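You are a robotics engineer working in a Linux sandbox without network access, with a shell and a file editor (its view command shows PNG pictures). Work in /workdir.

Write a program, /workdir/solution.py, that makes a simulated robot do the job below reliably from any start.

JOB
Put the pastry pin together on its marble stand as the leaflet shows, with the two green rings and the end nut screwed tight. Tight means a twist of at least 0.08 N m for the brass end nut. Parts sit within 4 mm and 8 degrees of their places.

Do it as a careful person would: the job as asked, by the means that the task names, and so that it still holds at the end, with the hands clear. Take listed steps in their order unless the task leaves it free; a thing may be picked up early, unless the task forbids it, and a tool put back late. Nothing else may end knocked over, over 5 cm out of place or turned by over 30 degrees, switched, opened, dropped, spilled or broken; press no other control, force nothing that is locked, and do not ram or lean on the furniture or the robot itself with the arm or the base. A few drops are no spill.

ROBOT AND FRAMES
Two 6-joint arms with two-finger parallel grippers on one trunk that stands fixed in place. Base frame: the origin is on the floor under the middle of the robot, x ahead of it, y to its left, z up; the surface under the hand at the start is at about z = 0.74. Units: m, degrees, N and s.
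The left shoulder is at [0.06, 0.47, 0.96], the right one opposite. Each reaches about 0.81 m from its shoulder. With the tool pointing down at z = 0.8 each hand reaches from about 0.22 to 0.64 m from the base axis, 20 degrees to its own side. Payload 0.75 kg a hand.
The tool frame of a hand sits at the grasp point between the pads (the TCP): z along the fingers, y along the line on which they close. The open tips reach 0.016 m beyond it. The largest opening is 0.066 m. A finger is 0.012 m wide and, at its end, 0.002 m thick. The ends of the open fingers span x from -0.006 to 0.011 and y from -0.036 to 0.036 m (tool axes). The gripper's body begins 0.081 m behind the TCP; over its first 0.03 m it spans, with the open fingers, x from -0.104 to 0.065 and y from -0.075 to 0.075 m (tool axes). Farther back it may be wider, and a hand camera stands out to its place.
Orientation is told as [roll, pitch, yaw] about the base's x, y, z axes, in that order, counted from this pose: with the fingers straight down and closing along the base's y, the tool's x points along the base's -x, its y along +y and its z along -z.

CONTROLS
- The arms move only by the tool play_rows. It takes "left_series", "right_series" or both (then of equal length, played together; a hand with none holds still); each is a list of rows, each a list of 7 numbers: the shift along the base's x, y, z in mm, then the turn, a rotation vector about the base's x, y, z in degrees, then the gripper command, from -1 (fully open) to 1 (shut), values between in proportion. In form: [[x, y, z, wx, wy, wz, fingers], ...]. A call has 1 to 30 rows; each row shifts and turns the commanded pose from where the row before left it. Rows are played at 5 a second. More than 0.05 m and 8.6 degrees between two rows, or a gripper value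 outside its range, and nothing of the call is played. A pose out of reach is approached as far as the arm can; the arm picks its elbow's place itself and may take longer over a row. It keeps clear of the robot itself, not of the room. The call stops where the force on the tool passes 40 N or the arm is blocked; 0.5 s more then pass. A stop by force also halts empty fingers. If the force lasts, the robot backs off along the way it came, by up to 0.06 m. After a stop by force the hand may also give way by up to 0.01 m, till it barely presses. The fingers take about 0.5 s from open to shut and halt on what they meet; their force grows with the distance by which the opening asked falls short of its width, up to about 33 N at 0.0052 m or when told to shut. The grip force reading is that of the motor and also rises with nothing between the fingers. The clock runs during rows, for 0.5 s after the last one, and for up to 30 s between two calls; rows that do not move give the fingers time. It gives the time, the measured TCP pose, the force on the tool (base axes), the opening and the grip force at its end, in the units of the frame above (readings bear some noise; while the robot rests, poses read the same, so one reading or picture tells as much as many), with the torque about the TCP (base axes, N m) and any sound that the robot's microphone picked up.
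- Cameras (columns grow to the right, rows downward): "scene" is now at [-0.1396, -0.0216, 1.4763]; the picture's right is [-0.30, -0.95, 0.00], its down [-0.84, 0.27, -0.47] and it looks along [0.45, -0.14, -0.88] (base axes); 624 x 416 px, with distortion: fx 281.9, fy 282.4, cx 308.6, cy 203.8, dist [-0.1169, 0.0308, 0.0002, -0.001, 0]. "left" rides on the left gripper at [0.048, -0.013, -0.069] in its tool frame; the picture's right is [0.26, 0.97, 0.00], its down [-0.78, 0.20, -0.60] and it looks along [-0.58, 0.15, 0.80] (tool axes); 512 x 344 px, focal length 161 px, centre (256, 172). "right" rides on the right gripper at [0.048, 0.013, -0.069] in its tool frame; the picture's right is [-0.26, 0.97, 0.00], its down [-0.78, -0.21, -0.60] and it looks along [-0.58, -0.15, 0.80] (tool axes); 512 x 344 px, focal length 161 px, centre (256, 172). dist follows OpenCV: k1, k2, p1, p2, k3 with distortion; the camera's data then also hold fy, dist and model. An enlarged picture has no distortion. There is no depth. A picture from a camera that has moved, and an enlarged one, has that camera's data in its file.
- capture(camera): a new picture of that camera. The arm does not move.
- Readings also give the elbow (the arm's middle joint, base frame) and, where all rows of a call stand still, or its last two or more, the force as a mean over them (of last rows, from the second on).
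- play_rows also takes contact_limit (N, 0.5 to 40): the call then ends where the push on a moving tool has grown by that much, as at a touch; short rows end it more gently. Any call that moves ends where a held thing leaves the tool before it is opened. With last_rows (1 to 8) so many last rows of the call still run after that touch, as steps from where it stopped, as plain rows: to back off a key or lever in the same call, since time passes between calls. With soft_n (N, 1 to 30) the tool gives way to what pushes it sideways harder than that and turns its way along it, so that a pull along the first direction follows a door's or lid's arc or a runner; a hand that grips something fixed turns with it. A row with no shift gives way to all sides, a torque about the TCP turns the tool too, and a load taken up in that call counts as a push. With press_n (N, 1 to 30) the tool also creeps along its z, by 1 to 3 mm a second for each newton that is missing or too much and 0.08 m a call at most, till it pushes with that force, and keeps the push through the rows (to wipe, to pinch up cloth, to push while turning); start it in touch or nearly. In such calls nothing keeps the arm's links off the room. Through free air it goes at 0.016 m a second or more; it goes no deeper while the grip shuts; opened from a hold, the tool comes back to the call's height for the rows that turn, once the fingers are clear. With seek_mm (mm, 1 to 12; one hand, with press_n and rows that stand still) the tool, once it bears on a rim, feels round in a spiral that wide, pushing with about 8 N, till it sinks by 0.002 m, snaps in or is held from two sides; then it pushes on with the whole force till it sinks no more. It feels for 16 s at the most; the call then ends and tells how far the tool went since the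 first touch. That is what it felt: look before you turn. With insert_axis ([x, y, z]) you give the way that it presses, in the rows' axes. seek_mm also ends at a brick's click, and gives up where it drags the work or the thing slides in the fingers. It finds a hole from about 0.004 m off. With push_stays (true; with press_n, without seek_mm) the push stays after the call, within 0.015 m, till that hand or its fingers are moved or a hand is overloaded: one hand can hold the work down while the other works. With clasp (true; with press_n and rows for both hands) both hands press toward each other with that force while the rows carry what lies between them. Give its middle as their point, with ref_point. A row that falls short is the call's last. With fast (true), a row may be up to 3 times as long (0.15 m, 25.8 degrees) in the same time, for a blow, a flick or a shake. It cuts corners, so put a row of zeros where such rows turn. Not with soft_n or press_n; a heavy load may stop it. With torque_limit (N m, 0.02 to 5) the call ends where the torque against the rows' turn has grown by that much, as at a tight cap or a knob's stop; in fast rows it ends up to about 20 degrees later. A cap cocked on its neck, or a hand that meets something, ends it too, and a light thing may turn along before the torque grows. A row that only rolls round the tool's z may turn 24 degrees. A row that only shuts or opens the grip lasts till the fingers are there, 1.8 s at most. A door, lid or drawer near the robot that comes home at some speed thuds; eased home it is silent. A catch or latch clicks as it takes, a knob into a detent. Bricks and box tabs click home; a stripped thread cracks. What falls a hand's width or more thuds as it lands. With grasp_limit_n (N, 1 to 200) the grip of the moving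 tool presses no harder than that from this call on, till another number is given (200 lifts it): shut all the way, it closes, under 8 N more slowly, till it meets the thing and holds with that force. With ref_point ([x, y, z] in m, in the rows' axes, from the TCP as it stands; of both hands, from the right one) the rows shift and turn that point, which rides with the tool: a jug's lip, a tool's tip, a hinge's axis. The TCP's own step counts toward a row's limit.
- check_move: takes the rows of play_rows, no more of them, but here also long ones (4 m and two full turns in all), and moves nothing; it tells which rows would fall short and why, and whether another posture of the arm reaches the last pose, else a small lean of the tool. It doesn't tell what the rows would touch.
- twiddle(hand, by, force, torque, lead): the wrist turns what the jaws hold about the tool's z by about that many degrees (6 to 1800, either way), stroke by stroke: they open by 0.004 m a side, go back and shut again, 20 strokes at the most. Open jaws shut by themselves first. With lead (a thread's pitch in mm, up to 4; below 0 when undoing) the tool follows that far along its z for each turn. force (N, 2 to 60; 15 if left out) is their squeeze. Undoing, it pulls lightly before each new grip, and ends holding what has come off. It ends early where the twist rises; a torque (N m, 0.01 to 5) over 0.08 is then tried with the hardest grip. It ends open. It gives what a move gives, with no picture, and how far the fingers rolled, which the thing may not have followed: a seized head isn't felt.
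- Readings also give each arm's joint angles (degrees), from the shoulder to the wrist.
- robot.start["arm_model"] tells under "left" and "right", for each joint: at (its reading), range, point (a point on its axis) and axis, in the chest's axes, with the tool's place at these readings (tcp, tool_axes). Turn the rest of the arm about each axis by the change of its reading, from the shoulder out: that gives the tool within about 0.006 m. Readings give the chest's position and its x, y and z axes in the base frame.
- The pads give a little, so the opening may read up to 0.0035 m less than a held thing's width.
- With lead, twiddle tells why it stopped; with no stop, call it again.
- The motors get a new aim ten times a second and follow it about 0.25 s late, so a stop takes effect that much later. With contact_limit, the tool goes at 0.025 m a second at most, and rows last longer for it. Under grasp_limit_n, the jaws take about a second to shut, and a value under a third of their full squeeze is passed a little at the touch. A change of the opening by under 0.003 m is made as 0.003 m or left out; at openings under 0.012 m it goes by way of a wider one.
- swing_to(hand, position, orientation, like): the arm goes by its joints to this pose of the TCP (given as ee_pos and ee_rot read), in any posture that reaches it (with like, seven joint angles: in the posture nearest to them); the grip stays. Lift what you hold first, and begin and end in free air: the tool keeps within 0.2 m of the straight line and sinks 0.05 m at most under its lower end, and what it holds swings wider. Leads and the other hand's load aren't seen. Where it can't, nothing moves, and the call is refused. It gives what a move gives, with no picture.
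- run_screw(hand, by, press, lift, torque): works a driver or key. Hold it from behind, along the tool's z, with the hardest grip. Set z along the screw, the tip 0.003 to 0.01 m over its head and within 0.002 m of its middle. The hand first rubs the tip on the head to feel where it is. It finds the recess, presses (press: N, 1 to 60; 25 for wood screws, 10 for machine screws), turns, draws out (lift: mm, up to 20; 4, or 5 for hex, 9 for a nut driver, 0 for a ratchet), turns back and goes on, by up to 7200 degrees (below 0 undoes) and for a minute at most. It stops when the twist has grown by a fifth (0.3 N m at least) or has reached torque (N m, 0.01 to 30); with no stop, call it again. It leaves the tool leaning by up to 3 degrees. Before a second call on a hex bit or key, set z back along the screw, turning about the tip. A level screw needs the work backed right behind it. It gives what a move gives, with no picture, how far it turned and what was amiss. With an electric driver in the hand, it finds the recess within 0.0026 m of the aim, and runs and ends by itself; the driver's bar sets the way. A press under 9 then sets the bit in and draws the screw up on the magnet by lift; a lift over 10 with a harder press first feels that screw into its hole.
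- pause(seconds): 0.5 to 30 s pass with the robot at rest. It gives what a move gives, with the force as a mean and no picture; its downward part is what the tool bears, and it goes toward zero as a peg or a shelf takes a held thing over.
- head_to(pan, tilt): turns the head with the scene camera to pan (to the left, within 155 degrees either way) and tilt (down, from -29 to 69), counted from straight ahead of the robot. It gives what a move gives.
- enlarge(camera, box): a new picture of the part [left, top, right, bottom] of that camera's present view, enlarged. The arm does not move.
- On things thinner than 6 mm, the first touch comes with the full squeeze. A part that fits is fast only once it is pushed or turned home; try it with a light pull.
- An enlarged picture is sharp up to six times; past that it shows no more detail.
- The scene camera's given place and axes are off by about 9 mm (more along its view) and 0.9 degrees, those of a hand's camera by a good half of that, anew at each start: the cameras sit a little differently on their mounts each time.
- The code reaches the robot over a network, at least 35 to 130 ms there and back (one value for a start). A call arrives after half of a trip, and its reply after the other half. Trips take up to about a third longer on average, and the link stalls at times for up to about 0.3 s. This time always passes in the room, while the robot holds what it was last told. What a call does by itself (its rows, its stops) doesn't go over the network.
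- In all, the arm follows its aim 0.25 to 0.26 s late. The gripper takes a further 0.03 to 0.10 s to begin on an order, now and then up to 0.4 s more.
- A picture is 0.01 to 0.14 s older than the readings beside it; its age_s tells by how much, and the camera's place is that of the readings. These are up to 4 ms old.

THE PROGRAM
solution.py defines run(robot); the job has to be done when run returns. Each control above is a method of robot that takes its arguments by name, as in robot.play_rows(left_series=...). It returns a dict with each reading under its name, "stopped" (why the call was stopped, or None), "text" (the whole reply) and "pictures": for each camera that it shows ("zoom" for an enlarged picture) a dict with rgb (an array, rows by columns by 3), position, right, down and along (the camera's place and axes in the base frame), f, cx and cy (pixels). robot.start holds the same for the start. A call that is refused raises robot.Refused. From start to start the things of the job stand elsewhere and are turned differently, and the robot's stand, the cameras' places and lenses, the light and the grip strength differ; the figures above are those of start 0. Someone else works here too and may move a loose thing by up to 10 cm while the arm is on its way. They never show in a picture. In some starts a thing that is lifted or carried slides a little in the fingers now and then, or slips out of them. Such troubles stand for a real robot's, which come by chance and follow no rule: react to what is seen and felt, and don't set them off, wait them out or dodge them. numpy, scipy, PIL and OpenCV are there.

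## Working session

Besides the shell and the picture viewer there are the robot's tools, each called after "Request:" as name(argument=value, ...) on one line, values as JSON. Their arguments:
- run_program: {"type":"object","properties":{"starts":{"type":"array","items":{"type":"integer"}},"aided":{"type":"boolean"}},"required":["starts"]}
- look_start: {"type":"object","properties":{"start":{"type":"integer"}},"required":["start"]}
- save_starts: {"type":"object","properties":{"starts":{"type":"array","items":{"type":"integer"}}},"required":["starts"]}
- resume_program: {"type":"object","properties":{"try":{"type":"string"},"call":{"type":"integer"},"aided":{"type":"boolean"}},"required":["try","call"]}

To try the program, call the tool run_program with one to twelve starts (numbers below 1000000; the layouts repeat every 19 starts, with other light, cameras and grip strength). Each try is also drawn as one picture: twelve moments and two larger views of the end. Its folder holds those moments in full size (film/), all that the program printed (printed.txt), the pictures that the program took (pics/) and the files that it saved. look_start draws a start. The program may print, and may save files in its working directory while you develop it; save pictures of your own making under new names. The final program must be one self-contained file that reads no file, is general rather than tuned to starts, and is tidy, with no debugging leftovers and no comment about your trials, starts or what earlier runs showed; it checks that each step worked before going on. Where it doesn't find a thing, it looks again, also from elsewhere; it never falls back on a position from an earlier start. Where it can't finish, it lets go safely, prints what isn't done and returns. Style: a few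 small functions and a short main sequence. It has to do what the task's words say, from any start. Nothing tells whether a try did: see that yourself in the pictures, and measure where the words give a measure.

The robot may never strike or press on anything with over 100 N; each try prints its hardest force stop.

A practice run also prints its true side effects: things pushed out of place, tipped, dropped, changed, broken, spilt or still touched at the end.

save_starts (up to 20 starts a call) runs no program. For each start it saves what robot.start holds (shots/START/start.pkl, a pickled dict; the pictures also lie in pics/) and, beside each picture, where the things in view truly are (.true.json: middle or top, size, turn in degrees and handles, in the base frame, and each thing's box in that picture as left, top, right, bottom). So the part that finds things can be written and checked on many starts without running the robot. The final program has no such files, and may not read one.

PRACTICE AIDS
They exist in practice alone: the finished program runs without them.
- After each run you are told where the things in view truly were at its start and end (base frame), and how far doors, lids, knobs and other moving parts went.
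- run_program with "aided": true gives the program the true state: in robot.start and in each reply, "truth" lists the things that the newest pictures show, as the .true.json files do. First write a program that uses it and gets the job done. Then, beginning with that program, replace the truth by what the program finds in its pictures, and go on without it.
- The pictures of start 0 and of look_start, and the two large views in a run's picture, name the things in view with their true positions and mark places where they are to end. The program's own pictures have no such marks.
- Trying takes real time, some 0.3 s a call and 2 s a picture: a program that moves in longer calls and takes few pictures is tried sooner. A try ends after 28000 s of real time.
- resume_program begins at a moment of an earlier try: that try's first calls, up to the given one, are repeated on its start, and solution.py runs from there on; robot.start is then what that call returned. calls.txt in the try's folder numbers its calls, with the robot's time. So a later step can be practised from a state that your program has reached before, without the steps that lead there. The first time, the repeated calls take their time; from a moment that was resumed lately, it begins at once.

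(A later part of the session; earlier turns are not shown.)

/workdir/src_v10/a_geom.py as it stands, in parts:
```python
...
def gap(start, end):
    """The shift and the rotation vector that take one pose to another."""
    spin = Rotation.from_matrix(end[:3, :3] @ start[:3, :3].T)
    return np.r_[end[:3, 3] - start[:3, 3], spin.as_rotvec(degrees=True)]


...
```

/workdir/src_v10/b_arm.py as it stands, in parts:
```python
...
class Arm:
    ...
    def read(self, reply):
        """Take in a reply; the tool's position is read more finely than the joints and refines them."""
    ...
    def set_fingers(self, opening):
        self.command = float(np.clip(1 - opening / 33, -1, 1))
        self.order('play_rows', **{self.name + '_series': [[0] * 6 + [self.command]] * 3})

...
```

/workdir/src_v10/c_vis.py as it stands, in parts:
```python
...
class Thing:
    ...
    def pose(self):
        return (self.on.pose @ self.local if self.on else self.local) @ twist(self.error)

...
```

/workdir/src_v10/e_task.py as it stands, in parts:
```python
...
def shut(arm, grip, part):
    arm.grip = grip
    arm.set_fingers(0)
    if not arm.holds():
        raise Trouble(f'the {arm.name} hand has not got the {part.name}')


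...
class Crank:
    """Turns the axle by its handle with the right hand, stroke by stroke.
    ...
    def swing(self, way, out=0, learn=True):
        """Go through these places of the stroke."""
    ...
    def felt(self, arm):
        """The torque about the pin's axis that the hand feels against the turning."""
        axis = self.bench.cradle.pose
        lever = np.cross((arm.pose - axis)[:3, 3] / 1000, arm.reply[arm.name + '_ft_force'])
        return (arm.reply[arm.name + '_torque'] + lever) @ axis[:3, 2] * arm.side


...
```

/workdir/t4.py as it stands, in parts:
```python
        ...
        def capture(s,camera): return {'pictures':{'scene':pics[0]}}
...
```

```bash
cd /workdir && sed -n 1225,1569p solution.py
```

```text
        taker.settle(behind(out), within=1.3 + out / 10, stride=6)
    shut(taker, RING_GRIP, ring)
    take_up(taker, ring)
    giver.load = taker.way_back = None
    giver.way_back = shift(y=45 * giver.side) @ giver.pose
    withdraw(bench, giver)


# ---------------------------------------------------------------- the steps

ENOUGH_TWIST = 0.11
HEAD_TILTS, MOST_STEPS, MOST_SETBACKS = (46, 50, 43), 36, 12


def move_aside(bench, part):
    """Move a small part to a free spot; one that has fallen over is laid so that it can be taken from behind."""
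    pick(bench, easiest(Course(bench, bench.left, part, grip) for grip in MOVING_GRIPS[part.shape]))
    if part.rested[2, 2] < 0.5:
        part.rested = shift(*part.rested[:2, 3]) @ toppled(part, HANDY_HEADING)
    put_down(bench, bench.left)


def lay_barrel(bench):
    course = fetch(bench, bench.barrel, bench.arms, BARREL_GRIPS, bench.cradle, (0,))
    arm = course.arm
    travel(bench, arm, course.at(rise=45))
    for rise, reach in ((12, 12), (3, 4)):
        see_pin(bench, arm, reach)
        arm.settle(course.at(rise=rise), within=1.3, stride=6)
    arm.line(course.at(rise=-1), learn=False)
    leave_on(arm, bench.stand)
    bench.barrel.put(bench.cradle.pose, bench.stand)


def centre_barrel(bench):
    """Slide the barrel, with all that is on it, to the middle of the stand."""
    excess = bench.cradle.pose[:3, 2] * offset(bench.barrel, bench.cradle)[2]
    course = easiest(Course(bench, arm, bench.barrel, grip) for arm in bench.arms for grip in BARREL_GRIPS)
    grasp(bench, course)
    course.arm.drag(-excess)
    bench.barrel.put(bench.cradle.pose, bench.stand)


def ring_on(bench, arm):
    seat = bench.seat(arm.side, RING_SEAT)
    return any(ring.on is bench.barrel and norm(offset(ring, seat)) < 8 for ring in bench.rings)


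def hold_down(bench, arm):
    """Press the barrel into the stand with the fingertips, so that it cannot slide."""
    arm.set_fingers(40)
    top = Thing('barrel', place=shift(y=29) @ turn(y=90 - 90 * arm.side) @ shift(z=42), on=bench.cradle)
    course = easiest(Course(bench, arm, top, grip) for grip in PRESSING_GRIPS)
    travel(bench, arm, course.at(rise=45))
    see_pin(bench, arm, 10)
    arm.set_fingers(course.grip.width)
    arm.settle(shift(z=6) @ course.at(), within=2, stride=7)
    arm.line(shift(z=-7) @ course.at(), stride=2, learn=False)


def fit_ring(bench, arm):
    other, seat = bench.left if arm is bench.right else bench.right, bench.seat(arm.side, RING_SEAT)
    courses = [Course(bench, hand, ring, RING_GRIP) for hand in bench.arms for ring in bench.rings if not ring.on]
    if not courses:
        raise Trouble('a ring has slid off its seat')
    pick(bench, min(courses, key=lambda course: course.cost + 15 * (course.arm is other)))
    if other.load:
        hand_over(bench, other, arm)
    course = Course(bench, arm, seat, RING_GRIP, (0, 20))
    travel(bench, arm, course.at(22, 45))
    hold_down(bench, other)
    slide_on(bench, course, 14, (45, 0), -1, 6)
    if (short := offset(arm.load, seat)[2]) > 1.5:
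        arm.drag(-seat.pose[:3, 2] * short)
        check_seated(bench, arm.load, seat, 3.5)
    leave_on(arm, bench.barrel)


def see_axle(bench):
    """Measure the axle in the hand; the fit is repeated, as its small errors grow on the way to the tip."""
    view = bench.right.view(carry(bench.axle.pose, AXLE_END.corners * [1.3, 1.3, 0.6]))
    for _ in range(2):
        bench.see_load(view, bench.right)


def find_bore(bench, course):
    """Put the rod's tip into the barrel; a miss is tried again a little aside."""
    arm = course.arm
    for x, y in ((0, 0), (0, 4.5), (0, -4.5), (4.5, 0), (-4.5, 0)):
        aside = pose(bench.cradle.pose[:3, :3] @ [x, y, 0])
        arm.settle(aside @ course.at(ROD_LENGTH + 3), stride=3)
        arm.line(aside @ course.at(ROD_LENGTH - 15), stride=3, learn=False)
        see_axle(bench)
        if bench.barrel in bench.inspect() and offset(bench.axle, course.goal)[2] < ROD_LENGTH - 8:
            return
        arm.line(course.at(ROD_LENGTH + 10), stride=5, learn=False)
    raise Trouble('the rod does not find the bore')


def insert_axle(bench, seat):
    """Feed the axle in, held where it balances, until the fingers are near the barrel.

    The shut fingers hide the barrel from the hand's camera, so the empty hand takes its bearings first.
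    """
    arm, axle = bench.right, bench.axle
    arm.set_fingers(66)
    for out in (ROD_LENGTH / 2, ROD_LENGTH):
        travel(bench, arm, Course(bench, arm, seat, ROD_GRIPS[0], (out,)).at(out, 60))
        see_pin(bench, arm, 20)
    course = fetch(bench, axle, [arm], ROD_GRIPS, seat, (ROD_LENGTH + 5, 46))
    travel(bench, arm, course.at(ROD_LENGTH + 18, 45))
    hold_down(bench, bench.left)
    line_up(bench, course, ROD_LENGTH + 10, (45, 0), partial(see_axle, bench), 1.5)
    find_bore(bench, course)
    for out in (190, 120, 46):
        arm.line(course.at(out), stride=6, learn=False)
        if offset(axle, seat)[2] > out + 25:
            raise Trouble('the rod jams in the barrel')
    leave_on(arm, bench.barrel)
    axle.put(seat.pose @ shift(z=offset(axle, seat)[2]), bench.barrel)
    open_hand(arm)
    arm.line(lifted(arm.pose, 50))


def rod_tip(bench):
    return Thing('rod', place=shift(z=-ROD_LENGTH) @ turn(y=180), on=bench.axle)


def take_hold(bench, arm, part, grips):
    """Grip a part that is on the pin, and hold it still."""
    grasp(bench, easiest(Course(bench, arm, part, grip) for grip in grips))
    arm.relax()


def push_home(bench, arm, part, seat):
    """Push a part that the hand grips along the pin against its seat."""
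    for _ in range(2):
        arm.drag(-seat.pose[:3, 2] * max(offset(part, seat)[2], 0.5), stride=4)
        part.put(seat.pose, bench.barrel)
        if part in bench.inspect() and offset(part, seat)[2] < 2:
            return
    raise Trouble(f'the {part.name} does not go home')


def fit_axle(bench):
    seat = bench.seat(-1, FLANGE_SEAT)
    if bench.axle in bench.mounted():
        hold_down(bench, bench.left)
    else:
        insert_axle(bench, seat)
    take_hold(bench, bench.right, bench.axle, HANDLE_GRIPS)
    push_home(bench, bench.right, bench.axle, seat)


def fit_handle(bench):
    arm, handle, seat = bench.left, bench.handle, bench.seat(1, FLANGE_SEAT)
    take_hold(bench, bench.right, bench.axle, HANDLE_GRIPS)
    if handle in bench.mounted():
        take_hold(bench, arm, handle, HANDLE_GRIPS)
    else:
        course = fetch(bench, handle, [arm], HANDLE_GRIPS, rod_tip(bench), (8, -80))
        slide_on(bench, course, 7, (115,), -18, -11)
        if any(advance(arm, handle, seat, out, stride=6) > 11 for out in (38, 15)):
            raise Trouble('the handle jams on the rod')
        leave_on(arm, bench.barrel)
    push_home(bench, arm, handle, seat)


class Crank:
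    """Turns the axle by its handle with the right hand, stroke by stroke.

    The arm's error is measured at both ends of the stroke, or else each stroke would draw the axle along.
    """

    def __init__(self, bench):
        self.bench, self.arm, self.stroke = bench, bench.right, []
        obstacles, fingers = bench.obstacles(bench.nut, *bench.mounted()), finger_shape(40)
        for grip in TURNING_GRIPS:
            run = []
            for spin in range(200, 341, 5):
                held = turn(z=spin) @ inv(grip.pose)
                run = run + [held] if cost(self.arm, self.tool(held), fingers, obstacles) < 12 else []
                if len(run) > len(self.stroke):
                    self.stroke = run
        if len(self.stroke) < 5:
            raise Trouble('the right hand has no room to turn the axle')
        self.last, self.arm.grip = len(self.stroke) - 1, TURNING_GRIPS[0]
        self.angle, self.errors, middle = 5 * self.last, [self.arm.error] * 2, self.last // 2
        open_hand(self.arm)
        self.arm.line(self.tool(self.stroke[middle]))
        for end, way in enumerate((range(middle, -1, -1), range(1, self.last + 1))):
            self.swing(way)
            bench.look(self.arm, [bench.stand, *bench.mounted()], {})
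            self.errors[end] = self.arm.error
        self.swing([self.last])

    def tool(self, held, out=0):
        return self.bench.cradle.pose @ turn(y=180) @ shift(z=FLANGE_SEAT + out) @ held

    def swing(self, way, out=0, learn=True):
        """Go through these places of the stroke."""
        errors, path = np.linspace(*self.errors, self.last + 1), []
        for k in way:
            self.arm.error = errors[k]
            path.append(self.arm.solve(self.tool(self.stroke[k], out)))
        if not smooth([self.arm.joints, *path], 45):
            raise Trouble('the right hand cannot follow the turn')
        self.arm.follow(path, learn)

    def turn(self, push=0):
        """One stroke and the way back; the torque that both hands feel at its end is noted."""
        shut(self.arm, self.arm.grip, self.bench.axle)
        self.swing(range(self.last - 1, -1, -1), -push, learn=False)
        self.bench.torques.append(np.mean([self.felt(arm) for arm in self.bench.arms]))
        self.arm.set_fingers(self.arm.grip.opening)
        self.swing(range(1, self.last + 1))

    def felt(self, arm):
        """The torque about the pin's axis that the hand feels against the turning."""
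        axis = self.bench.cradle.pose
        lever = np.cross((arm.pose - axis)[:3, 3] / 1000, arm.reply[arm.name + '_ft_force'])
        return (arm.reply[arm.name + '_torque'] + lever) @ axis[:3, 2] * arm.side


def start_nut(bench, crank):
    """Set the nut on the rod's tip, turn the thread in, and see that a light pull takes the barrel along."""
    arm, nut, tip = bench.left, bench.nut, bench.seat(1, ROD_LENGTH - FLANGE_SEAT)
    shut(crank.arm, crank.arm.grip, bench.axle)
    crank.arm.relax()
    course = fetch(bench, nut, [arm], NUT_GRIPS, rod_tip(bench), (10, -10))
    line_up(bench, course, 4, (50, 25), within=0.8)
    check_seated(bench, nut, tip, 10)
    advance(arm, nut, tip, -3.5, stride=1.5)
    arm.relax()
    with suppress(Trouble):
        for _ in range(500 // crank.angle):
            crank.turn(push=2.5)
    bench.inspect(nut)
    advance(arm, nut, tip, 6, stride=2)
    bench.inspect(nut)
    if offset(nut, tip)[2] > 1:
        raise Trouble('the thread has not taken')
    leave_on(arm, bench.barrel)


def fit_nut(bench):
    arm, nut, seat = bench.left, bench.nut, bench.seat(1, NUT_SEAT)
    take_hold(bench, bench.right, bench.axle, HANDLE_GRIPS)
    crank = Crank(bench)
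    if nut in bench.mounted():
        take_hold(bench, arm, nut, NUT_GRIPS)
    else:
        start_nut(bench, crank)
    centred = pose(gap(nut.pose, bench.cradle.pose @ shift(z=NUT_SEAT))[:3]) @ arm.pose
    for part, distance in ((bench.barrel, 0), (nut, NUT_SEAT)):
        part.put(bench.cradle.pose @ shift(z=distance), part.on)
    for _ in range(3600 // crank.angle):
        if not arm.holds():
            raise Trouble('the nut has slipped from the fingers')
        if norm(gap(arm.pose, centred)[:3]) > 2:
            arm.drag(gap(arm.pose, centred)[:3])
        crank.turn()
        twists = bench.torques[-2:] - np.median(bench.torques)
        if twists.mean() > ENOUGH_TWIST:
            check_seated(bench, nut, seat, 3)
            bench.twist = twists.max()
            return
    raise Trouble('the nut does not get tight')


def next_step(bench):
    """What is to be done next, in the leaflet's order; None when the pin is finished."""
    mounted = bench.mounted()

    def home(part, side):
        return bench.nut in mounted or part in mounted and norm(offset(part, bench.seat(side, FLANGE_SEAT))) < 3.5

    for arm in bench.arms:
        if not arm.calibrated:
            return f'calibrate the {arm.name} arm', partial(calibrate_joints, arm=arm)
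    for part, grips, before in ((bench.handle, HANDLE_GRIPS, bench.axle), (bench.nut, NUT_GRIPS, bench.handle)):
        hinders = before not in mounted and in_the_way(bench, part)
        if part not in mounted and (hinders or lies_badly(bench, part, grips)):
            return f'move the {part.name} aside', partial(move_aside, part=part)
    if bench.barrel not in mounted:
        return 'lay the barrel on the stand', lay_barrel
    if abs(offset(bench.barrel, bench.cradle)[2]) > (1.4 if bench.twist else 9):
        return 'centre the barrel', centre_barrel
    for arm in bench.arms:
        if not ring_on(bench, arm):
            return f'fit the {arm.name} ring', partial(fit_ring, arm=arm)
    if not home(bench.axle, -1):
        return 'fit the axle', fit_axle
    if not home(bench.handle, 1):
        return 'fit the loose handle', fit_handle
    return None if bench.twist else ('screw the nut tight', fit_nut)


def get_ready(bench):
    """Set the hands' cameras right and find the things."""
    for arm in bench.arms:
        arm.swing_home()
        calibrate_camera(arm)
    bench.survey()


def hands_home(bench):
    """A hand that steadies the pin stays until the other has backed off, and leaves before a load is set down."""
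    for arm in bench.arms:
        if norm(arm.joints - arm.home) > 5:
            arm.relax()
    for arm in sorted(bench.arms, key=lambda arm: arm.way_back is None):
        back_off(arm)
    for arm in sorted(bench.arms, key=lambda arm: arm.load is not None):
        withdraw(bench, arm)


def let_go(bench):
    """Set down what is held and take the hands away, as far as that can be done."""
    for arm in bench.arms * 2:
        with suppress(Trouble, bench.robot.Refused):
            withdraw(bench, arm)


def run(robot):
    bench, task, setbacks = Bench(robot), 'find the parts', 0
    bench.turn_head(HEAD_TILTS[0])
    for _ in range(MOST_STEPS):
        try:
            if not bench.things:
                get_ready(bench)
            hands_home(bench)
            bench.refresh()
            if not (step := next_step(bench)):
                return print(f'The pin is together; the nut took a twist of {bench.twist:.2f} N m.')
            task, action = step
            action(bench)
        except (Trouble, robot.Refused) as trouble:
            print(f'While trying to {task}: {trouble}.')
            setbacks += 1
            if setbacks == MOST_SETBACKS:
                break
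            bench.turn_head(HEAD_TILTS[setbacks % len(HEAD_TILTS)])
    let_go(bench)
    print(f'Not done: {task}, and the steps after it.')
```

```bash
cd /workdir && ls runs | tail -14 && d=$(ls -d runs/064*2008*) && ls $d && cat $d/printed.txt | head -60 && wc -l $d/calls.txt && sed -n 1,5p $d/calls.txt && tail -5 $d/calls.txt
```

```text
063_start315
063_start319
064_start2000
064_start2001
064_start2002
064_start2003
064_start2004
064_start2005
064_start2006
064_start2007
064_start2008
064_start2009
064_start2010
064_start2011
calls.txt
film
film.png
pics
printed.txt
solution.py
While trying to fit the loose handle: the loose handle is not where it was.
While trying to screw the nut tight: the nut does not get tight.
While trying to screw the nut tight: the nut does not get tight.
While trying to screw the nut tight: the nut does not get tight.
While trying to screw the nut tight: the nut does not get tight.
While trying to screw the nut tight: the nut does not get tight.
While trying to screw the nut tight: the nut does not get tight.
While trying to screw the nut tight: the nut does not get tight.
While trying to screw the nut tight: the nut does not get tight.
While trying to screw the nut tight: the nut does not get tight.
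While trying to screw the nut tight: the nut does not get tight.
While trying to screw the nut tight: the nut does not get tight.
Not done: screw the nut tight, and the steps after it.
4084 runs/064_start2008/calls.txt
1 1.2 s head_to
2 1.3 s capture
3 3.1 s swing_to
4 4.4 s play_rows
5 4.5 s capture
4080 9061.0 s swing_to
4081 9063.0 s play_rows
4082 9069.7 s play_rows
4083 9072.5 s play_rows
4084 9073.4 s swing_to
```

```bash
cd /workdir && cat mk.sh mkfinal.sh; ls src; cat src/x_0.py | head -150; grep -n -i "torq\|twist" runs/062_start1002/printed.txt | head -120
```

```text
#!/bin/bash
cd /workdir/src
cat a_geom.py b_arm.py c_vis.py d_bench.py $(ls e_task.py 2>/dev/null) dbg_draw.py > ../lib.py
cat ../lib.py dbg.py $1 > ../solution.py
#!/bin/bash
cd /workdir/src
cat a_geom.py b_arm.py c_vis.py d_bench.py e_task.py > ../solution.py
a_geom.py
b_arm.py
c_vis.py
d_bench.py
dbg.py
dbg_draw.py
e_task.py
x_0.py
x_a.py
x_cal.py
x_collect.py
x_drop.py
x_drop2.py
x_e.py
x_fric.py
x_p.py

1:The pin is together; the nut took a twist of 0.12 N m.
```

```bash
cd /workdir && for d in runs/064_start20*; do echo $d $(wc -l < $d/calls.txt) $(tail -1 $d/calls.txt) $(stat -c %y $d/solution.py | cut -c1-19) $(stat -c %y $d/printed.txt | cut -c1-19) "$(tail -1 $d/printed.txt)"; done; for d in runs/06[23]_start*; do echo $d $(wc -l < $d/calls.txt) $(tail -1 $d/calls.txt) $(stat -c %y $d/printed.txt | cut -c1-19); done; grep -n "NUT_GRIPS\b.*=\|TURNING_GRIPS.*=\|NUT_SEAT.*=\|ROD_LENGTH.*=" solution.py
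```

```text
runs/064_start2000 540 540 1126.1 s enlarge 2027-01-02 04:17:48 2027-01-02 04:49:11 The pin is together; the nut took a twist of 0.29 N m.
runs/064_start2001 574 574 1139.1 s enlarge 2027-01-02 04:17:37 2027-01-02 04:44:33 The pin is together; the nut took a twist of 0.26 N m.
runs/064_start2002 492 492 1036.8 s enlarge 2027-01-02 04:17:38 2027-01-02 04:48:38 The pin is together; the nut took a twist of 0.23 N m.
runs/064_start2003 539 539 1053.0 s enlarge 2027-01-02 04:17:48 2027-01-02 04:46:47 The pin is together; the nut took a twist of 0.22 N m.
runs/064_start2004 552 552 1101.1 s enlarge 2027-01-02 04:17:37 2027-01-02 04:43:46 The pin is together; the nut took a twist of 0.15 N m.
runs/064_start2005 562 562 1135.8 s enlarge 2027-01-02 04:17:26 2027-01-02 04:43:49 The pin is together; the nut took a twist of 0.20 N m.
runs/064_start2006 527 527 1102.7 s enlarge 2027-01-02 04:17:35 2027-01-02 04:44:05 The pin is together; the nut took a twist of 0.14 N m.
runs/064_start2007 521 521 1091.6 s enlarge 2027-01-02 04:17:26 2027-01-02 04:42:32 The pin is together; the nut took a twist of 0.15 N m.
runs/064_start2008 4084 4084 9073.4 s swing_to 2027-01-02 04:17:25 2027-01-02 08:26:28 Not done: screw the nut tight, and the steps after it.
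runs/064_start2009 557 557 1133.5 s enlarge 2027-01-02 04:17:25 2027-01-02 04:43:53 The pin is together; the nut took a twist of 0.25 N m.
runs/064_start2010 536 536 1088.0 s enlarge 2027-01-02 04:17:46 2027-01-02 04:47:23 The pin is together; the nut took a twist of 0.35 N m.
runs/064_start2011 508 508 1048.0 s enlarge 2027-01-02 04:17:48 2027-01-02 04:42:49 The pin is together; the nut took a twist of 0.14 N m.
runs/062_start1002 570 570 1156.3 s capture 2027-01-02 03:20:43
runs/062_start215 537 537 1112.9 s capture 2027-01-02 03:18:31
runs/062_start216 746 746 1442.4 s capture 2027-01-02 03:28:42
runs/062_start304 506 506 1056.5 s capture 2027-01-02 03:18:54
runs/062_start305 638 638 1261.4 s capture 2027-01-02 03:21:26
runs/062_start309 539 539 900.8 s capture 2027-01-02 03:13:23
runs/062_start315 1199 1199 2245.5 s capture 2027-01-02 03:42:05
runs/062_start316 664 664 1368.9 s capture 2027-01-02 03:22:20
runs/062_start317 679 679 1255.4 s capture 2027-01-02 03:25:23
runs/062_start319 579 579 1146.5 s capture 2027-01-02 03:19:47
runs/062_start321 529 529 1053.2 s capture 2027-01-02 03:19:24
runs/062_start322 665 665 1293.7 s capture 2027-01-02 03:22:36
runs/063_start1004 545 545 1142.8 s capture 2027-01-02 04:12:10
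runs/063_start1010 590 590 1180.9 s capture 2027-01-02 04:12:58
runs/063_start1011 492 492 1008.1 s capture 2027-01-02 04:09:03
runs/063_start216 518 518 1049.7 s capture 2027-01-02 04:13:30
runs/063_start219 525 525 1061.8 s capture 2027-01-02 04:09:52
runs/063_start309 571 571 1139.3 s capture 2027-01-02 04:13:07
runs/063_start315 534 534 1101.4 s capture 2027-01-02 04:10:48
runs/063_start319 555 555 1092.8 s capture 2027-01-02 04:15:34
574:AXIS_HEIGHT, RING_SEAT, FLANGE_SEAT, NUT_SEAT, ROD_LENGTH = 49.9, 84.5, 90, 160, 260
1001:NUT_GRIPS = [Grip(6.3, tilt, 12, 26, 48, abs(tilt - 35) / 2) for tilt in (35, 50, 15, 60)]
1004:TURNING_GRIPS = [Grip(50, tilt, 8, 25, 40) for tilt in (95, 80, 65, 50)]
1315:        arm.settle(aside @ course.at(ROD_LENGTH + 3), stride=3)
1316:        arm.line(aside @ course.at(ROD_LENGTH - 15), stride=3, learn=False)
1320:        arm.line(course.at(ROD_LENGTH + 10), stride=5, learn=False)
1350:    return Thing('rod', place=shift(z=-ROD_LENGTH) @ turn(y=180), on=bench.axle)
```

```bash
cd /workdir && nproc && cat src/dbg.py | head -120; sed -n 995,1010p solution.py; grep -n "def shut" -A22 solution.py; grep -n "def holds" -A6 solution.py; grep -n "def follow" -A28 solution.py; grep -n "def set_fingers" -A14 solution.py; cat shots/0/pics/*scene*.true.json | head -c 2500
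```

```text
2

import pickle,time as _time,traceback,sys,io
_fit=fit; _n=[0]; QUIET=[False]; LOG=open('log.txt','w'); CALLS=[0]; RAW=open('raw.txt','w'); T0=_time.time()
def lying4(x,y,h,a): return shift(x,y)@lying(h,a)
def log(*a): print(f'[{CALLS[0]}]',*a,file=LOG,flush=True)
def fit(view,things,free,guess=None,**k):
    before={o:o.pose for o in free}; on={o:o.on.pose for o in free if getattr(o,'on',None)}
    q,c=_fit(view,things,free,guess,**k)
    if not QUIET[0]:
        if getattr(view,'number',None) is None: _n[0]+=1; view.number=_n[0]; view.drawn=[]
        view.drawn+=[t for t in things if t not in view.drawn]
        cv2.imwrite(f'f{view.number:03d}.jpg',draw(view,view.drawn)[...,::-1])
        log(f'f{view.number:03d}',view.camera.name,round(float(q),2),*[f'{o.name[-6:]}{np.round(gap(inv(on[o])@before[o],inv(o.on.pose)@o.pose) if o in on else gap(before[o],o.pose),1)}' for o in free])
    return q,c
_search=Bench.search
def search(self,view,thing,*a,**k):
    QUIET[0]=True; r=_search(self,view,thing,*a,**k); QUIET[0]=False; log('search',view.camera.name,thing.name,r,thing.pose[:3,3],thing.pose[:3,2]); return r
Bench.search=search
_settle=Arm.settle
def settle(self,*a,**k):
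    MISS.clear(); r=_settle(self,*a,**k); log('settle',self.name,*MISS); return r
MISS=[]; _line=Arm.line
def line(self,target,*a,**k):
    _line(self,target,*a,**k); g=gap(self.pose,target); MISS.append(f'{g[:3].round(1)}{norm(g[3:]):.1f}')
Arm.line=line
Arm.settle=settle
_setf=Arm.set_fingers
def set_fingers(self,o,**k):
    _setf(self,o,**k)
    if not o: log('fingers',self.name,o,'->',round(self.opening,1),self.reply[self.name+'_grasp_force'])
Arm.set_fingers=set_fingers
_ti=Trouble.__init__
def _tinit(s,*a): log('TROUBLE',*a,'@',' < '.join(f.name for f in traceback.extract_stack()[-2:-8:-1])); Exception.__init__(s,*a)
Trouble.__init__=_tinit
_at=Course.at
def at(s,*a,**k):
    if not getattr(s,'told',0): s.told=1; log('COURSE',s.arm.name,s.goal.name,'cost',round(s.cost,1),'spin',s.spin,'pen',s.grip.penalty)
    return _at(s,*a,**k)
Course.at=at
_turn=Crank.turn
def cturn(s,*a,**k):
    _turn(s,*a,**k); log('twist',s.angle,round(s.bench.torques[-1]-np.median(s.bench.torques),2))
Crank.turn=cturn
_share=share
def share(view,thing,mask):
    r=_share(view,thing,mask)
    if not QUIET[0]: log('share',round(float(r),2))
    return r
_adv=advance
def advance(arm,part,seat,out,**k):
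    a=offset(part,seat); p=arm.pose; r=_adv(arm,part,seat,out,**k); log('ADVANCE',part.name,a.round(1),out,'moved',gap(p,arm.pose)[:3].round(1),round(r,1)); return r
_cs=shortfall
def shortfall(bench,part,seat):
    try: return _cs(bench,part,seat)
    finally: log('SEATED',part.name,offset(part,seat).round(1))
class Proxy:
    def __init__(s,r): s._r=r; s.start=r.start; s.Refused=r.Refused
    def __getattr__(s,n):
        def f(**k):
            try: r=getattr(s._r,n)(**k)
            except s.Refused as e: log('REFUSED',n,e); raise
            CALLS[0]+=1
            print(CALLS[0],n,str({a:(len(b),b[:2]) if 'series' in a else b for a,b in k.items()}),'\n   ',r['text'].replace('\n',' | '),file=RAW,flush=True)
            if r.get('stopped'): log('STOPPED',r['stopped'])
            odd=[l for l in r['text'].split('\n') if any(w in l for w in('heard','sound','slid','slip','microph'))]
            if odd: log('SOUND',odd)
            if 'truth' in r and n=='enlarge' and k['camera']=='scene':
                for t in r['truth']: TRUTH[t['name']+str(t['centre'][1]>0 if 'orange' in t['name'] else '')]=t
                LAST[:]=r['truth']
            return r
        return f
TRUTH={}; LAST=[]
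def truth(bench):
    r=bench.robot.capture(camera='scene')
    if 'truth' in r:
        st=[t for t in r['truth'] if 'stand' in t['name']]
        if not st: return log('TRUE no stand')
        y=st[0]['yaw']%180; S=lying4(*np.array(st[0]['centre'][:2])*1000,AXIS_HEIGHT,y)
        log('TRUE',st[0]['centre'],y,*[f"| {n} {np.round(carry(inv(S),np.array(t['centre'])*1000))} t{t['tilt']}" for n in ('barrel','green','axle','loose','brass') for t in r['truth'] if n in t['name']])
def load_error(bench,tag,poses):
    st=[t for t in LAST if 'stand' in t['name']]
    if not st: return
    S=lying4(*np.array(st[0]['centre'][:2])*1000,AXIS_HEIGHT,st[0]['yaw']%180)
    g=sorted([np.array(t['centre'])*1000 for t in LAST if 'green' in t['name'] and abs(t['centre'][2]-0.79)<0.003],key=lambda c:c[1])
    if len(g)==2 and 160<norm(g[1]-g[0])<175: S=lying4(*np.array(st[0]['centre'][:2])*1000,AXIS_HEIGHT,np.degrees(np.arctan2(*(g[1]-g[0])[1::-1])))
    for arm in bench.arms:
        if arm.load:
            p=arm.load; key={'axle':'axle','green ring':'green','loose handle':'loose','end nut':'brass','barrel':'barrel'}[p.name]
            z=p.shape.outer[[0,-1],0].mean(); M=inv(bench.cradle.pose)@poses[arm]; mine=carry(M,np.array([0,0,z]))
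            c=[(carry(inv(S),np.array(t['centre'])*1000),t) for t in LAST if key in t['name']]
            if c:
                true,t=min(c,key=lambda e:norm(e[0]-mine)); zw=poses[arm][:3,2]
                log('ERR',tag,p.name,(true-mine).round(1),'tilt',t['tilt'],round(np.degrees(np.arccos(zw[2])),1),'yaw',(t['yaw']+90)%180,round(np.degrees(np.arctan2(zw[1],zw[0]))%180,1),'at',true.round(1))
_insp=Bench.inspect
def inspect(s,*a):
    pre={arm:arm.load.pose for arm in s.arms if arm.load}
    r=_insp(s,*a); load_error(s,'pre',pre); load_error(s,'post',{arm:arm.load.pose for arm in pre}); 
    if s.axle in s.mounted():
        T={n:np.array(t['centre'])*1000 for n in('barrel','axle','brass','stand') for t in LAST if n in t['name']}; ax=s.cradle.pose[:3,2]
        if 'barrel' in T and 'stand' in T: log('AXIAL true barrel',((T['barrel']-T['stand'])@ax).round(1),*[f"{n} {((T[n]-T['barrel'])@ax+d).round(1)}" for n,d in(('axle',-95),('brass',-9)) if n in T],'| mine',offset(s.barrel,s.cradle)[2].round(1),offset(s.axle,s.barrel)[2].round(1),offset(s.nut,s.barrel)[2].round(1))
    return r
Bench.inspect=inspect
class _P(pickle.Pickler):
    def persistent_id(s,o):
        if isinstance(o,Proxy): return 'robot'
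        if isinstance(o,type) and o.__name__ in('Bench','Arm','Thing','Lathe','Solid','Grip','Course'): return 'c'+o.__name__
        for k in('STAND','LEAFLET','BARREL','RING','HANDLE','AXLE','NUT'):
            if o is globals()[k]: return 'c'+k
def checkpoint(bench):
    with open(f'c{CALLS[0]}.pkl','wb') as f:
        pickle.dump((CALLS[0],bench.robot.start),f); _P(f).dump(bench)
def restore(robot,path):
    class U(pickle.Unpickler):
        def persistent_load(s,p): return robot if p=='robot' else globals()[p[1:]]
    with open('/workdir/runs/'+path+'.pkl','rb') as f:
        CALLS[0],robot.start=pickle.load(f); b=U(f).load()
    for a in b.arms: a.pair=b.arms
    return b
_next=next_step
def next_step(bench):


BARREL_GRIPS = [Grip(0, tilt, 5, 48, 66) for tilt in (72, 90, 108, -72, -90, -108)]
RING_GRIP = Grip(3, 30, 12, 56, 66)
ROD_GRIPS = [Grip(-28, tilt, 5, 8, 34, abs(tilt - 90) / 5) for tilt in (90, 70, 110)]
HANDLE_GRIPS = [Grip(56, 50, 8, 25, 50)] + [Grip(40, tilt, 8, 25, 50, 15) for tilt in (50, 70, 90, 110)]
NUT_GRIPS = [Grip(6.3, tilt, 12, 26, 48, abs(tilt - 35) / 2) for tilt in (35, 50, 15, 60)]
MOVING_GRIPS = {HANDLE: [Grip(56, tilt, 8, 25, 50) for tilt in (50, 90, 130)],
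                NUT: [Grip(6.3, tilt, 12, 26, 48) for tilt in (35, 15, 85, 135)]}
TURNING_GRIPS = [Grip(50, tilt, 8, 25, 40) for tilt in (95, 80, 65, 50)]
PRESSING_GRIPS = [Grip(0, tilt, 15.5, 12, 40, (50 - tilt) / 2) for tilt in (50, 30)]
MOST_COST, HANDY_HEADING = 70, 235


class Course:
    """The tool's poses that keep a grip lined up with a thing while its measured pose changes."""
1037:def shut(arm, grip, part):
1038-    arm.grip = grip
1039-    arm.set_fingers(0)
1040-    if not arm.holds():
1041-        raise Trouble(f'the {arm.name} hand has not got the {part.name}')
1042-
1043-
1044-def grasp(bench, course):
1045-    """Bring the open fingers round a part from above, looking at it on the way, and shut them."""
1046-    arm, part = course.arm, course.goal
1047-    doubt, part.doubt = part.doubt, None
1048-    arm.set_fingers(course.grip.opening)
1049-    travel(bench, arm, course.at(rise=50))
1050-    for reach, rise, within in ((20, 22, 3), (5, 0, 1.3)):
1051-        if part.on:
1052-            see_pin(bench, arm, reach / 2)
1053-        elif not bench.look(arm, [part], {part: doubt}, reach):
1054-            place = part.pose[:3, 3]
1055-            bench.search(arm.view(place + SURVEYED[::50] / 4), part, place)
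1056-            raise Trouble(f'the {part.name} is not where it was')
1057-        if arm.settle(course.at(rise=rise), within, stride=7) > 5:
1058-            raise Trouble(f'the way to the {part.name} is blocked')
1059-    shut(arm, course.grip, part)
391:    def holds(self):
392-        return self.command == 1 and -5 < self.opening - self.grip.width < 2.5
393-
394-    def fingers(self):
395-        return Thing('fingers', finger_shape(self.opening), on=self)
396-
397-    def burden(self):
306:    def follow(self, path, learn=True):
307-        """Move along a path of joint readings, each joint's aim leading it by its friction."""
308-        sag, friction = self.lead.T
309-        ways, way = [], np.zeros(6)
310-        for step in np.diff([self.joints, *path], axis=0):
311-            way = np.where(abs(step) > 0.02, np.sign(step), way)
312-            ways.append(way)
313-        aims = [q + sag + friction * w for q, w in zip([self.joints, *path], [ways[0], *ways])]
314-        moved = norm(path[-1] - self.joints)
315-        self.play([*aims[len(path) == 1:], aims[-1], aims[-1]])
316-        if learn and self.aim_known:
317-            self.learn_lead(aims[-1] - self.joints, way, moved)
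318-
319-    def learn_lead(self, needed, way, moved):
320-        for j, doubt in enumerate(self.lead_doubt):
321-            doubt += np.diag([min(0.02 + 0.006 * moved, 0.3), min(0.005 + 0.001 * moved, 0.03)]) ** 2
322-            if way[j]:
323-                row = np.array([1, way[j]])
324-                gain = doubt @ row / (row @ doubt @ row + AIM_NOISE[j] ** 2)
325-                self.lead[j] += gain * (needed[j] - row @ self.lead[j])
326-                doubt -= np.outer(gain, row @ doubt)
327-        self.lead[:, 1] = self.lead[:, 1].clip(0.3 * FRICTION, 2.5 * FRICTION)
328-
329-    def relax(self):
330-        """Aim at the middle of the joints' friction, so that the arm does not creep while it waits."""
331-        self.play([self.joints + self.lead[:, 0]])
332-
333-    def line(self, target, stride=10, learn=True):
334-        """Move the tool straight to the target, about stride mm in a row."""
387:    def set_fingers(self, opening):
388-        self.command = float(np.clip(1 - opening / 33, -1, 1))
389-        self.order('play_rows', **{self.name + '_series': [[0] * 6 + [self.command]] * 3})
390-
391-    def holds(self):
392-        return self.command == 1 and -5 < self.opening - self.grip.width < 2.5
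393-
394-    def fingers(self):
395-        return Thing('fingers', finger_shape(self.opening), on=self)
396-
397-    def burden(self):
398-        """The room that the load takes up, in the tool's frame."""
399-        return Solid([carry(inv(self.pose) @ self.load.pose, self.load.shape.corners)])
400-
401-    def hand(self):
{"time_s": 0.0, "things": [{"name": "marble pin stand", "centre": [0.475, -0.059, 0.762], "size": [0.13, 0.072, 0.043], "yaw": -92.0, "tilt": 0, "foot_top_z": [0.74, 0.783], "box": [243, 135, 286, 162]}, {"name": "pin barrel", "centre": [0.396, 0.02, 0.781], "size": [0.048, 0.048, 0.18], "yaw": 179.0, "tilt": 90, "foot_top_z": [0.757, 0.805], "box": [214, 158, 273, 186]}, {"name": "green gauge ring", "centre": [0.412, -0.172, 0.744], "size": [0.056, 0.056, 0.009], "yaw": -97.0, "tilt": 0, "foot_top_z": [0.74, 0.749], "box": [293, 151, 310, 167]}, {"name": "green gauge ring", "centre": [0.318, -0.255, 0.744], "size": [0.056, 0.056, 0.009], "yaw": 119.0, "tilt": 0, "foot_top_z": [0.74, 0.749], "box": [326, 167, 344, 183]}, {"name": "handled axle", "centre": [0.327, -0.029, 0.766], "size": [0.038, 0.038, 0.33], "yaw": 85.0, "tilt": 90, "foot_top_z": [0.747, 0.785], "box": [211, 170, 318, 203]}, {"name": "loose pin handle", "centre": [0.383, 0.217, 0.775], "size": [0.038, 0.038, 0.07], "yaw": -93.0, "tilt": 0, "foot_top_z": [0.74, 0.81], "box": [173, 183, 192, 204]}, {"name": "brass end nut", "centre": [0.322, 0.279, 0.749], "size": [0.027, 0.026, 0.018], "yaw": 49.0, "tilt": 0, "foot_top_z": [0.74, 0.758], "box": [162, 216, 172, 225]}, {"name": "notched rest", "centre": [0.365, -0.03, 0.754], "size": [0.3, 0.108, 0.028], "yaw": -91.0, "tilt": 0, "foot_top_z": [0.74, 0.768], "box": [214, 164, 313, 208]}, {"name": "orange gauge ring", "centre": [0.475,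 0.215, 0.744], "size": [0.052, 0.052, 0.009], "yaw": -90.0, "tilt": 0, "foot_top_z": [0.74, 0.749], "box": [175, 168, 192, 182]}, {"name": "tamarind ball", "centre": [0.39, 0.317, 0.755], "size": [0.04, 0.039, 0.03], "yaw": -97.0, "tilt": 0, "foot_top_z": [0.74, 0.77], "box": [146, 198, 160, 210]}, {"name": "orange gauge ring", "centre": [0.475, -0.245, 0.744], "size": [0.052, 0.052, 0.009], "yaw": -90.0, "tilt": 0, "foot_top_z": [0.74, 0.749], "box": [309, 134, 323, 147]}, {"name": "coconut tart", "centre": [0.475, 0.317, 0.751], "size": [0.044, 0.044, 0.022], "yaw": -90.0, "tilt": 0, "foot_top_z": [0.74, 0.762], "box": [144, 175, 160, 189]}, {"name": "pastry pin leaflet", "centre": [0.654, 0.035, 0.873], "size": [0.42, 0.193, 0.265], "yaw": -97.0, "tilt": 0, "foot_top_z": [0.74, 1.005], "box": [134, 40, 289, 153]}, {"name": "coconut tart", "centre": [0.39, 0.393, 0.751], "size": [0.044, 0.044, 0.022], "yaw": -97.0, "tilt": 0, "foot_top_z": [0.74, 0.762], "box": [121, 203, 137, 218]}, {"name": "pink coconut squa
```

```bash
cd /workdir && cat > src/x_t.py <<'EOF'

_turn = Crank.turn
STATE = dict(over=0, n=0)
ENOUGH_TWIST = 9
class Enough(Exception): pass
def cturn(self, push=0):
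    b = self.bench
    shut(self.arm, self.arm.grip, b.axle)
    before = [self.felt(a) for a in b.arms]
    self.swing(range(self.last - 1, -1, -1), -push, learn=False)
    f = [self.felt(a) for a in b.arms]
    r = self.arm.reply
    info = [r['left_grasp_force'], r['right_grasp_force'], round(r['left_gripper_width'] * 1000, 1), round(r['right_gripper_width'] * 1000, 1)]
    rot = gap(b.left.pose, STATE.setdefault('p', b.left.pose)).round(1)
    b.torques.append(np.mean(f))
    self.arm.set_fingers(self.arm.grip.opening)
    after = [self.felt(a) for a in b.arms]
    self.swing(range(1, self.last + 1))
    STATE['n'] += 1
    true = ''
    if STATE['n'] % 4 == 0:
        T = {n: np.array(t['centre']) * 1000 for t in b.robot.capture(camera='scene').get('truth', []) for n in ('barrel', 'axle', 'brass', 'stand', 'loose') if n in t['name']}
        ax = b.cradle.pose[:3, 2]
        if 'barrel' in T: true = ' '.join(f"{n} {((T[n] - T['barrel']) @ ax):.1f}" for n in T)
    print(STATE['n'], self.angle, push, 'before', np.round(before, 2), 'end', np.round(f, 2), 'after', np.round(after, 2), 'mean %.3f' % b.torques[-1], 'over %.3f' % (b.torques[-1] - np.median(b.torques)), info, rot, true, flush=True)
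    if STATE['over'] or np.mean(b.torques[-2:]) - np.median(b.torques) > 0.11:
        STATE['over'] += 1
        if STATE['over'] == 10: raise Enough
Crank.turn = cturn
_fit_nut = fit_nut
def fit_nut(bench):
    try: _fit_nut(bench)
    except Enough: pass
    except Trouble as t:
        if 'tight' not in str(t): raise
    print('limit', flush=True)
    bench.twist = 0.001
EOF
(cd src && cat a_geom.py b_arm.py c_vis.py d_bench.py e_task.py x_t.py > ../solution.py) && python3 -c "import ast;ast.parse(open('solution.py').read())"
```

```text
(no output)
```

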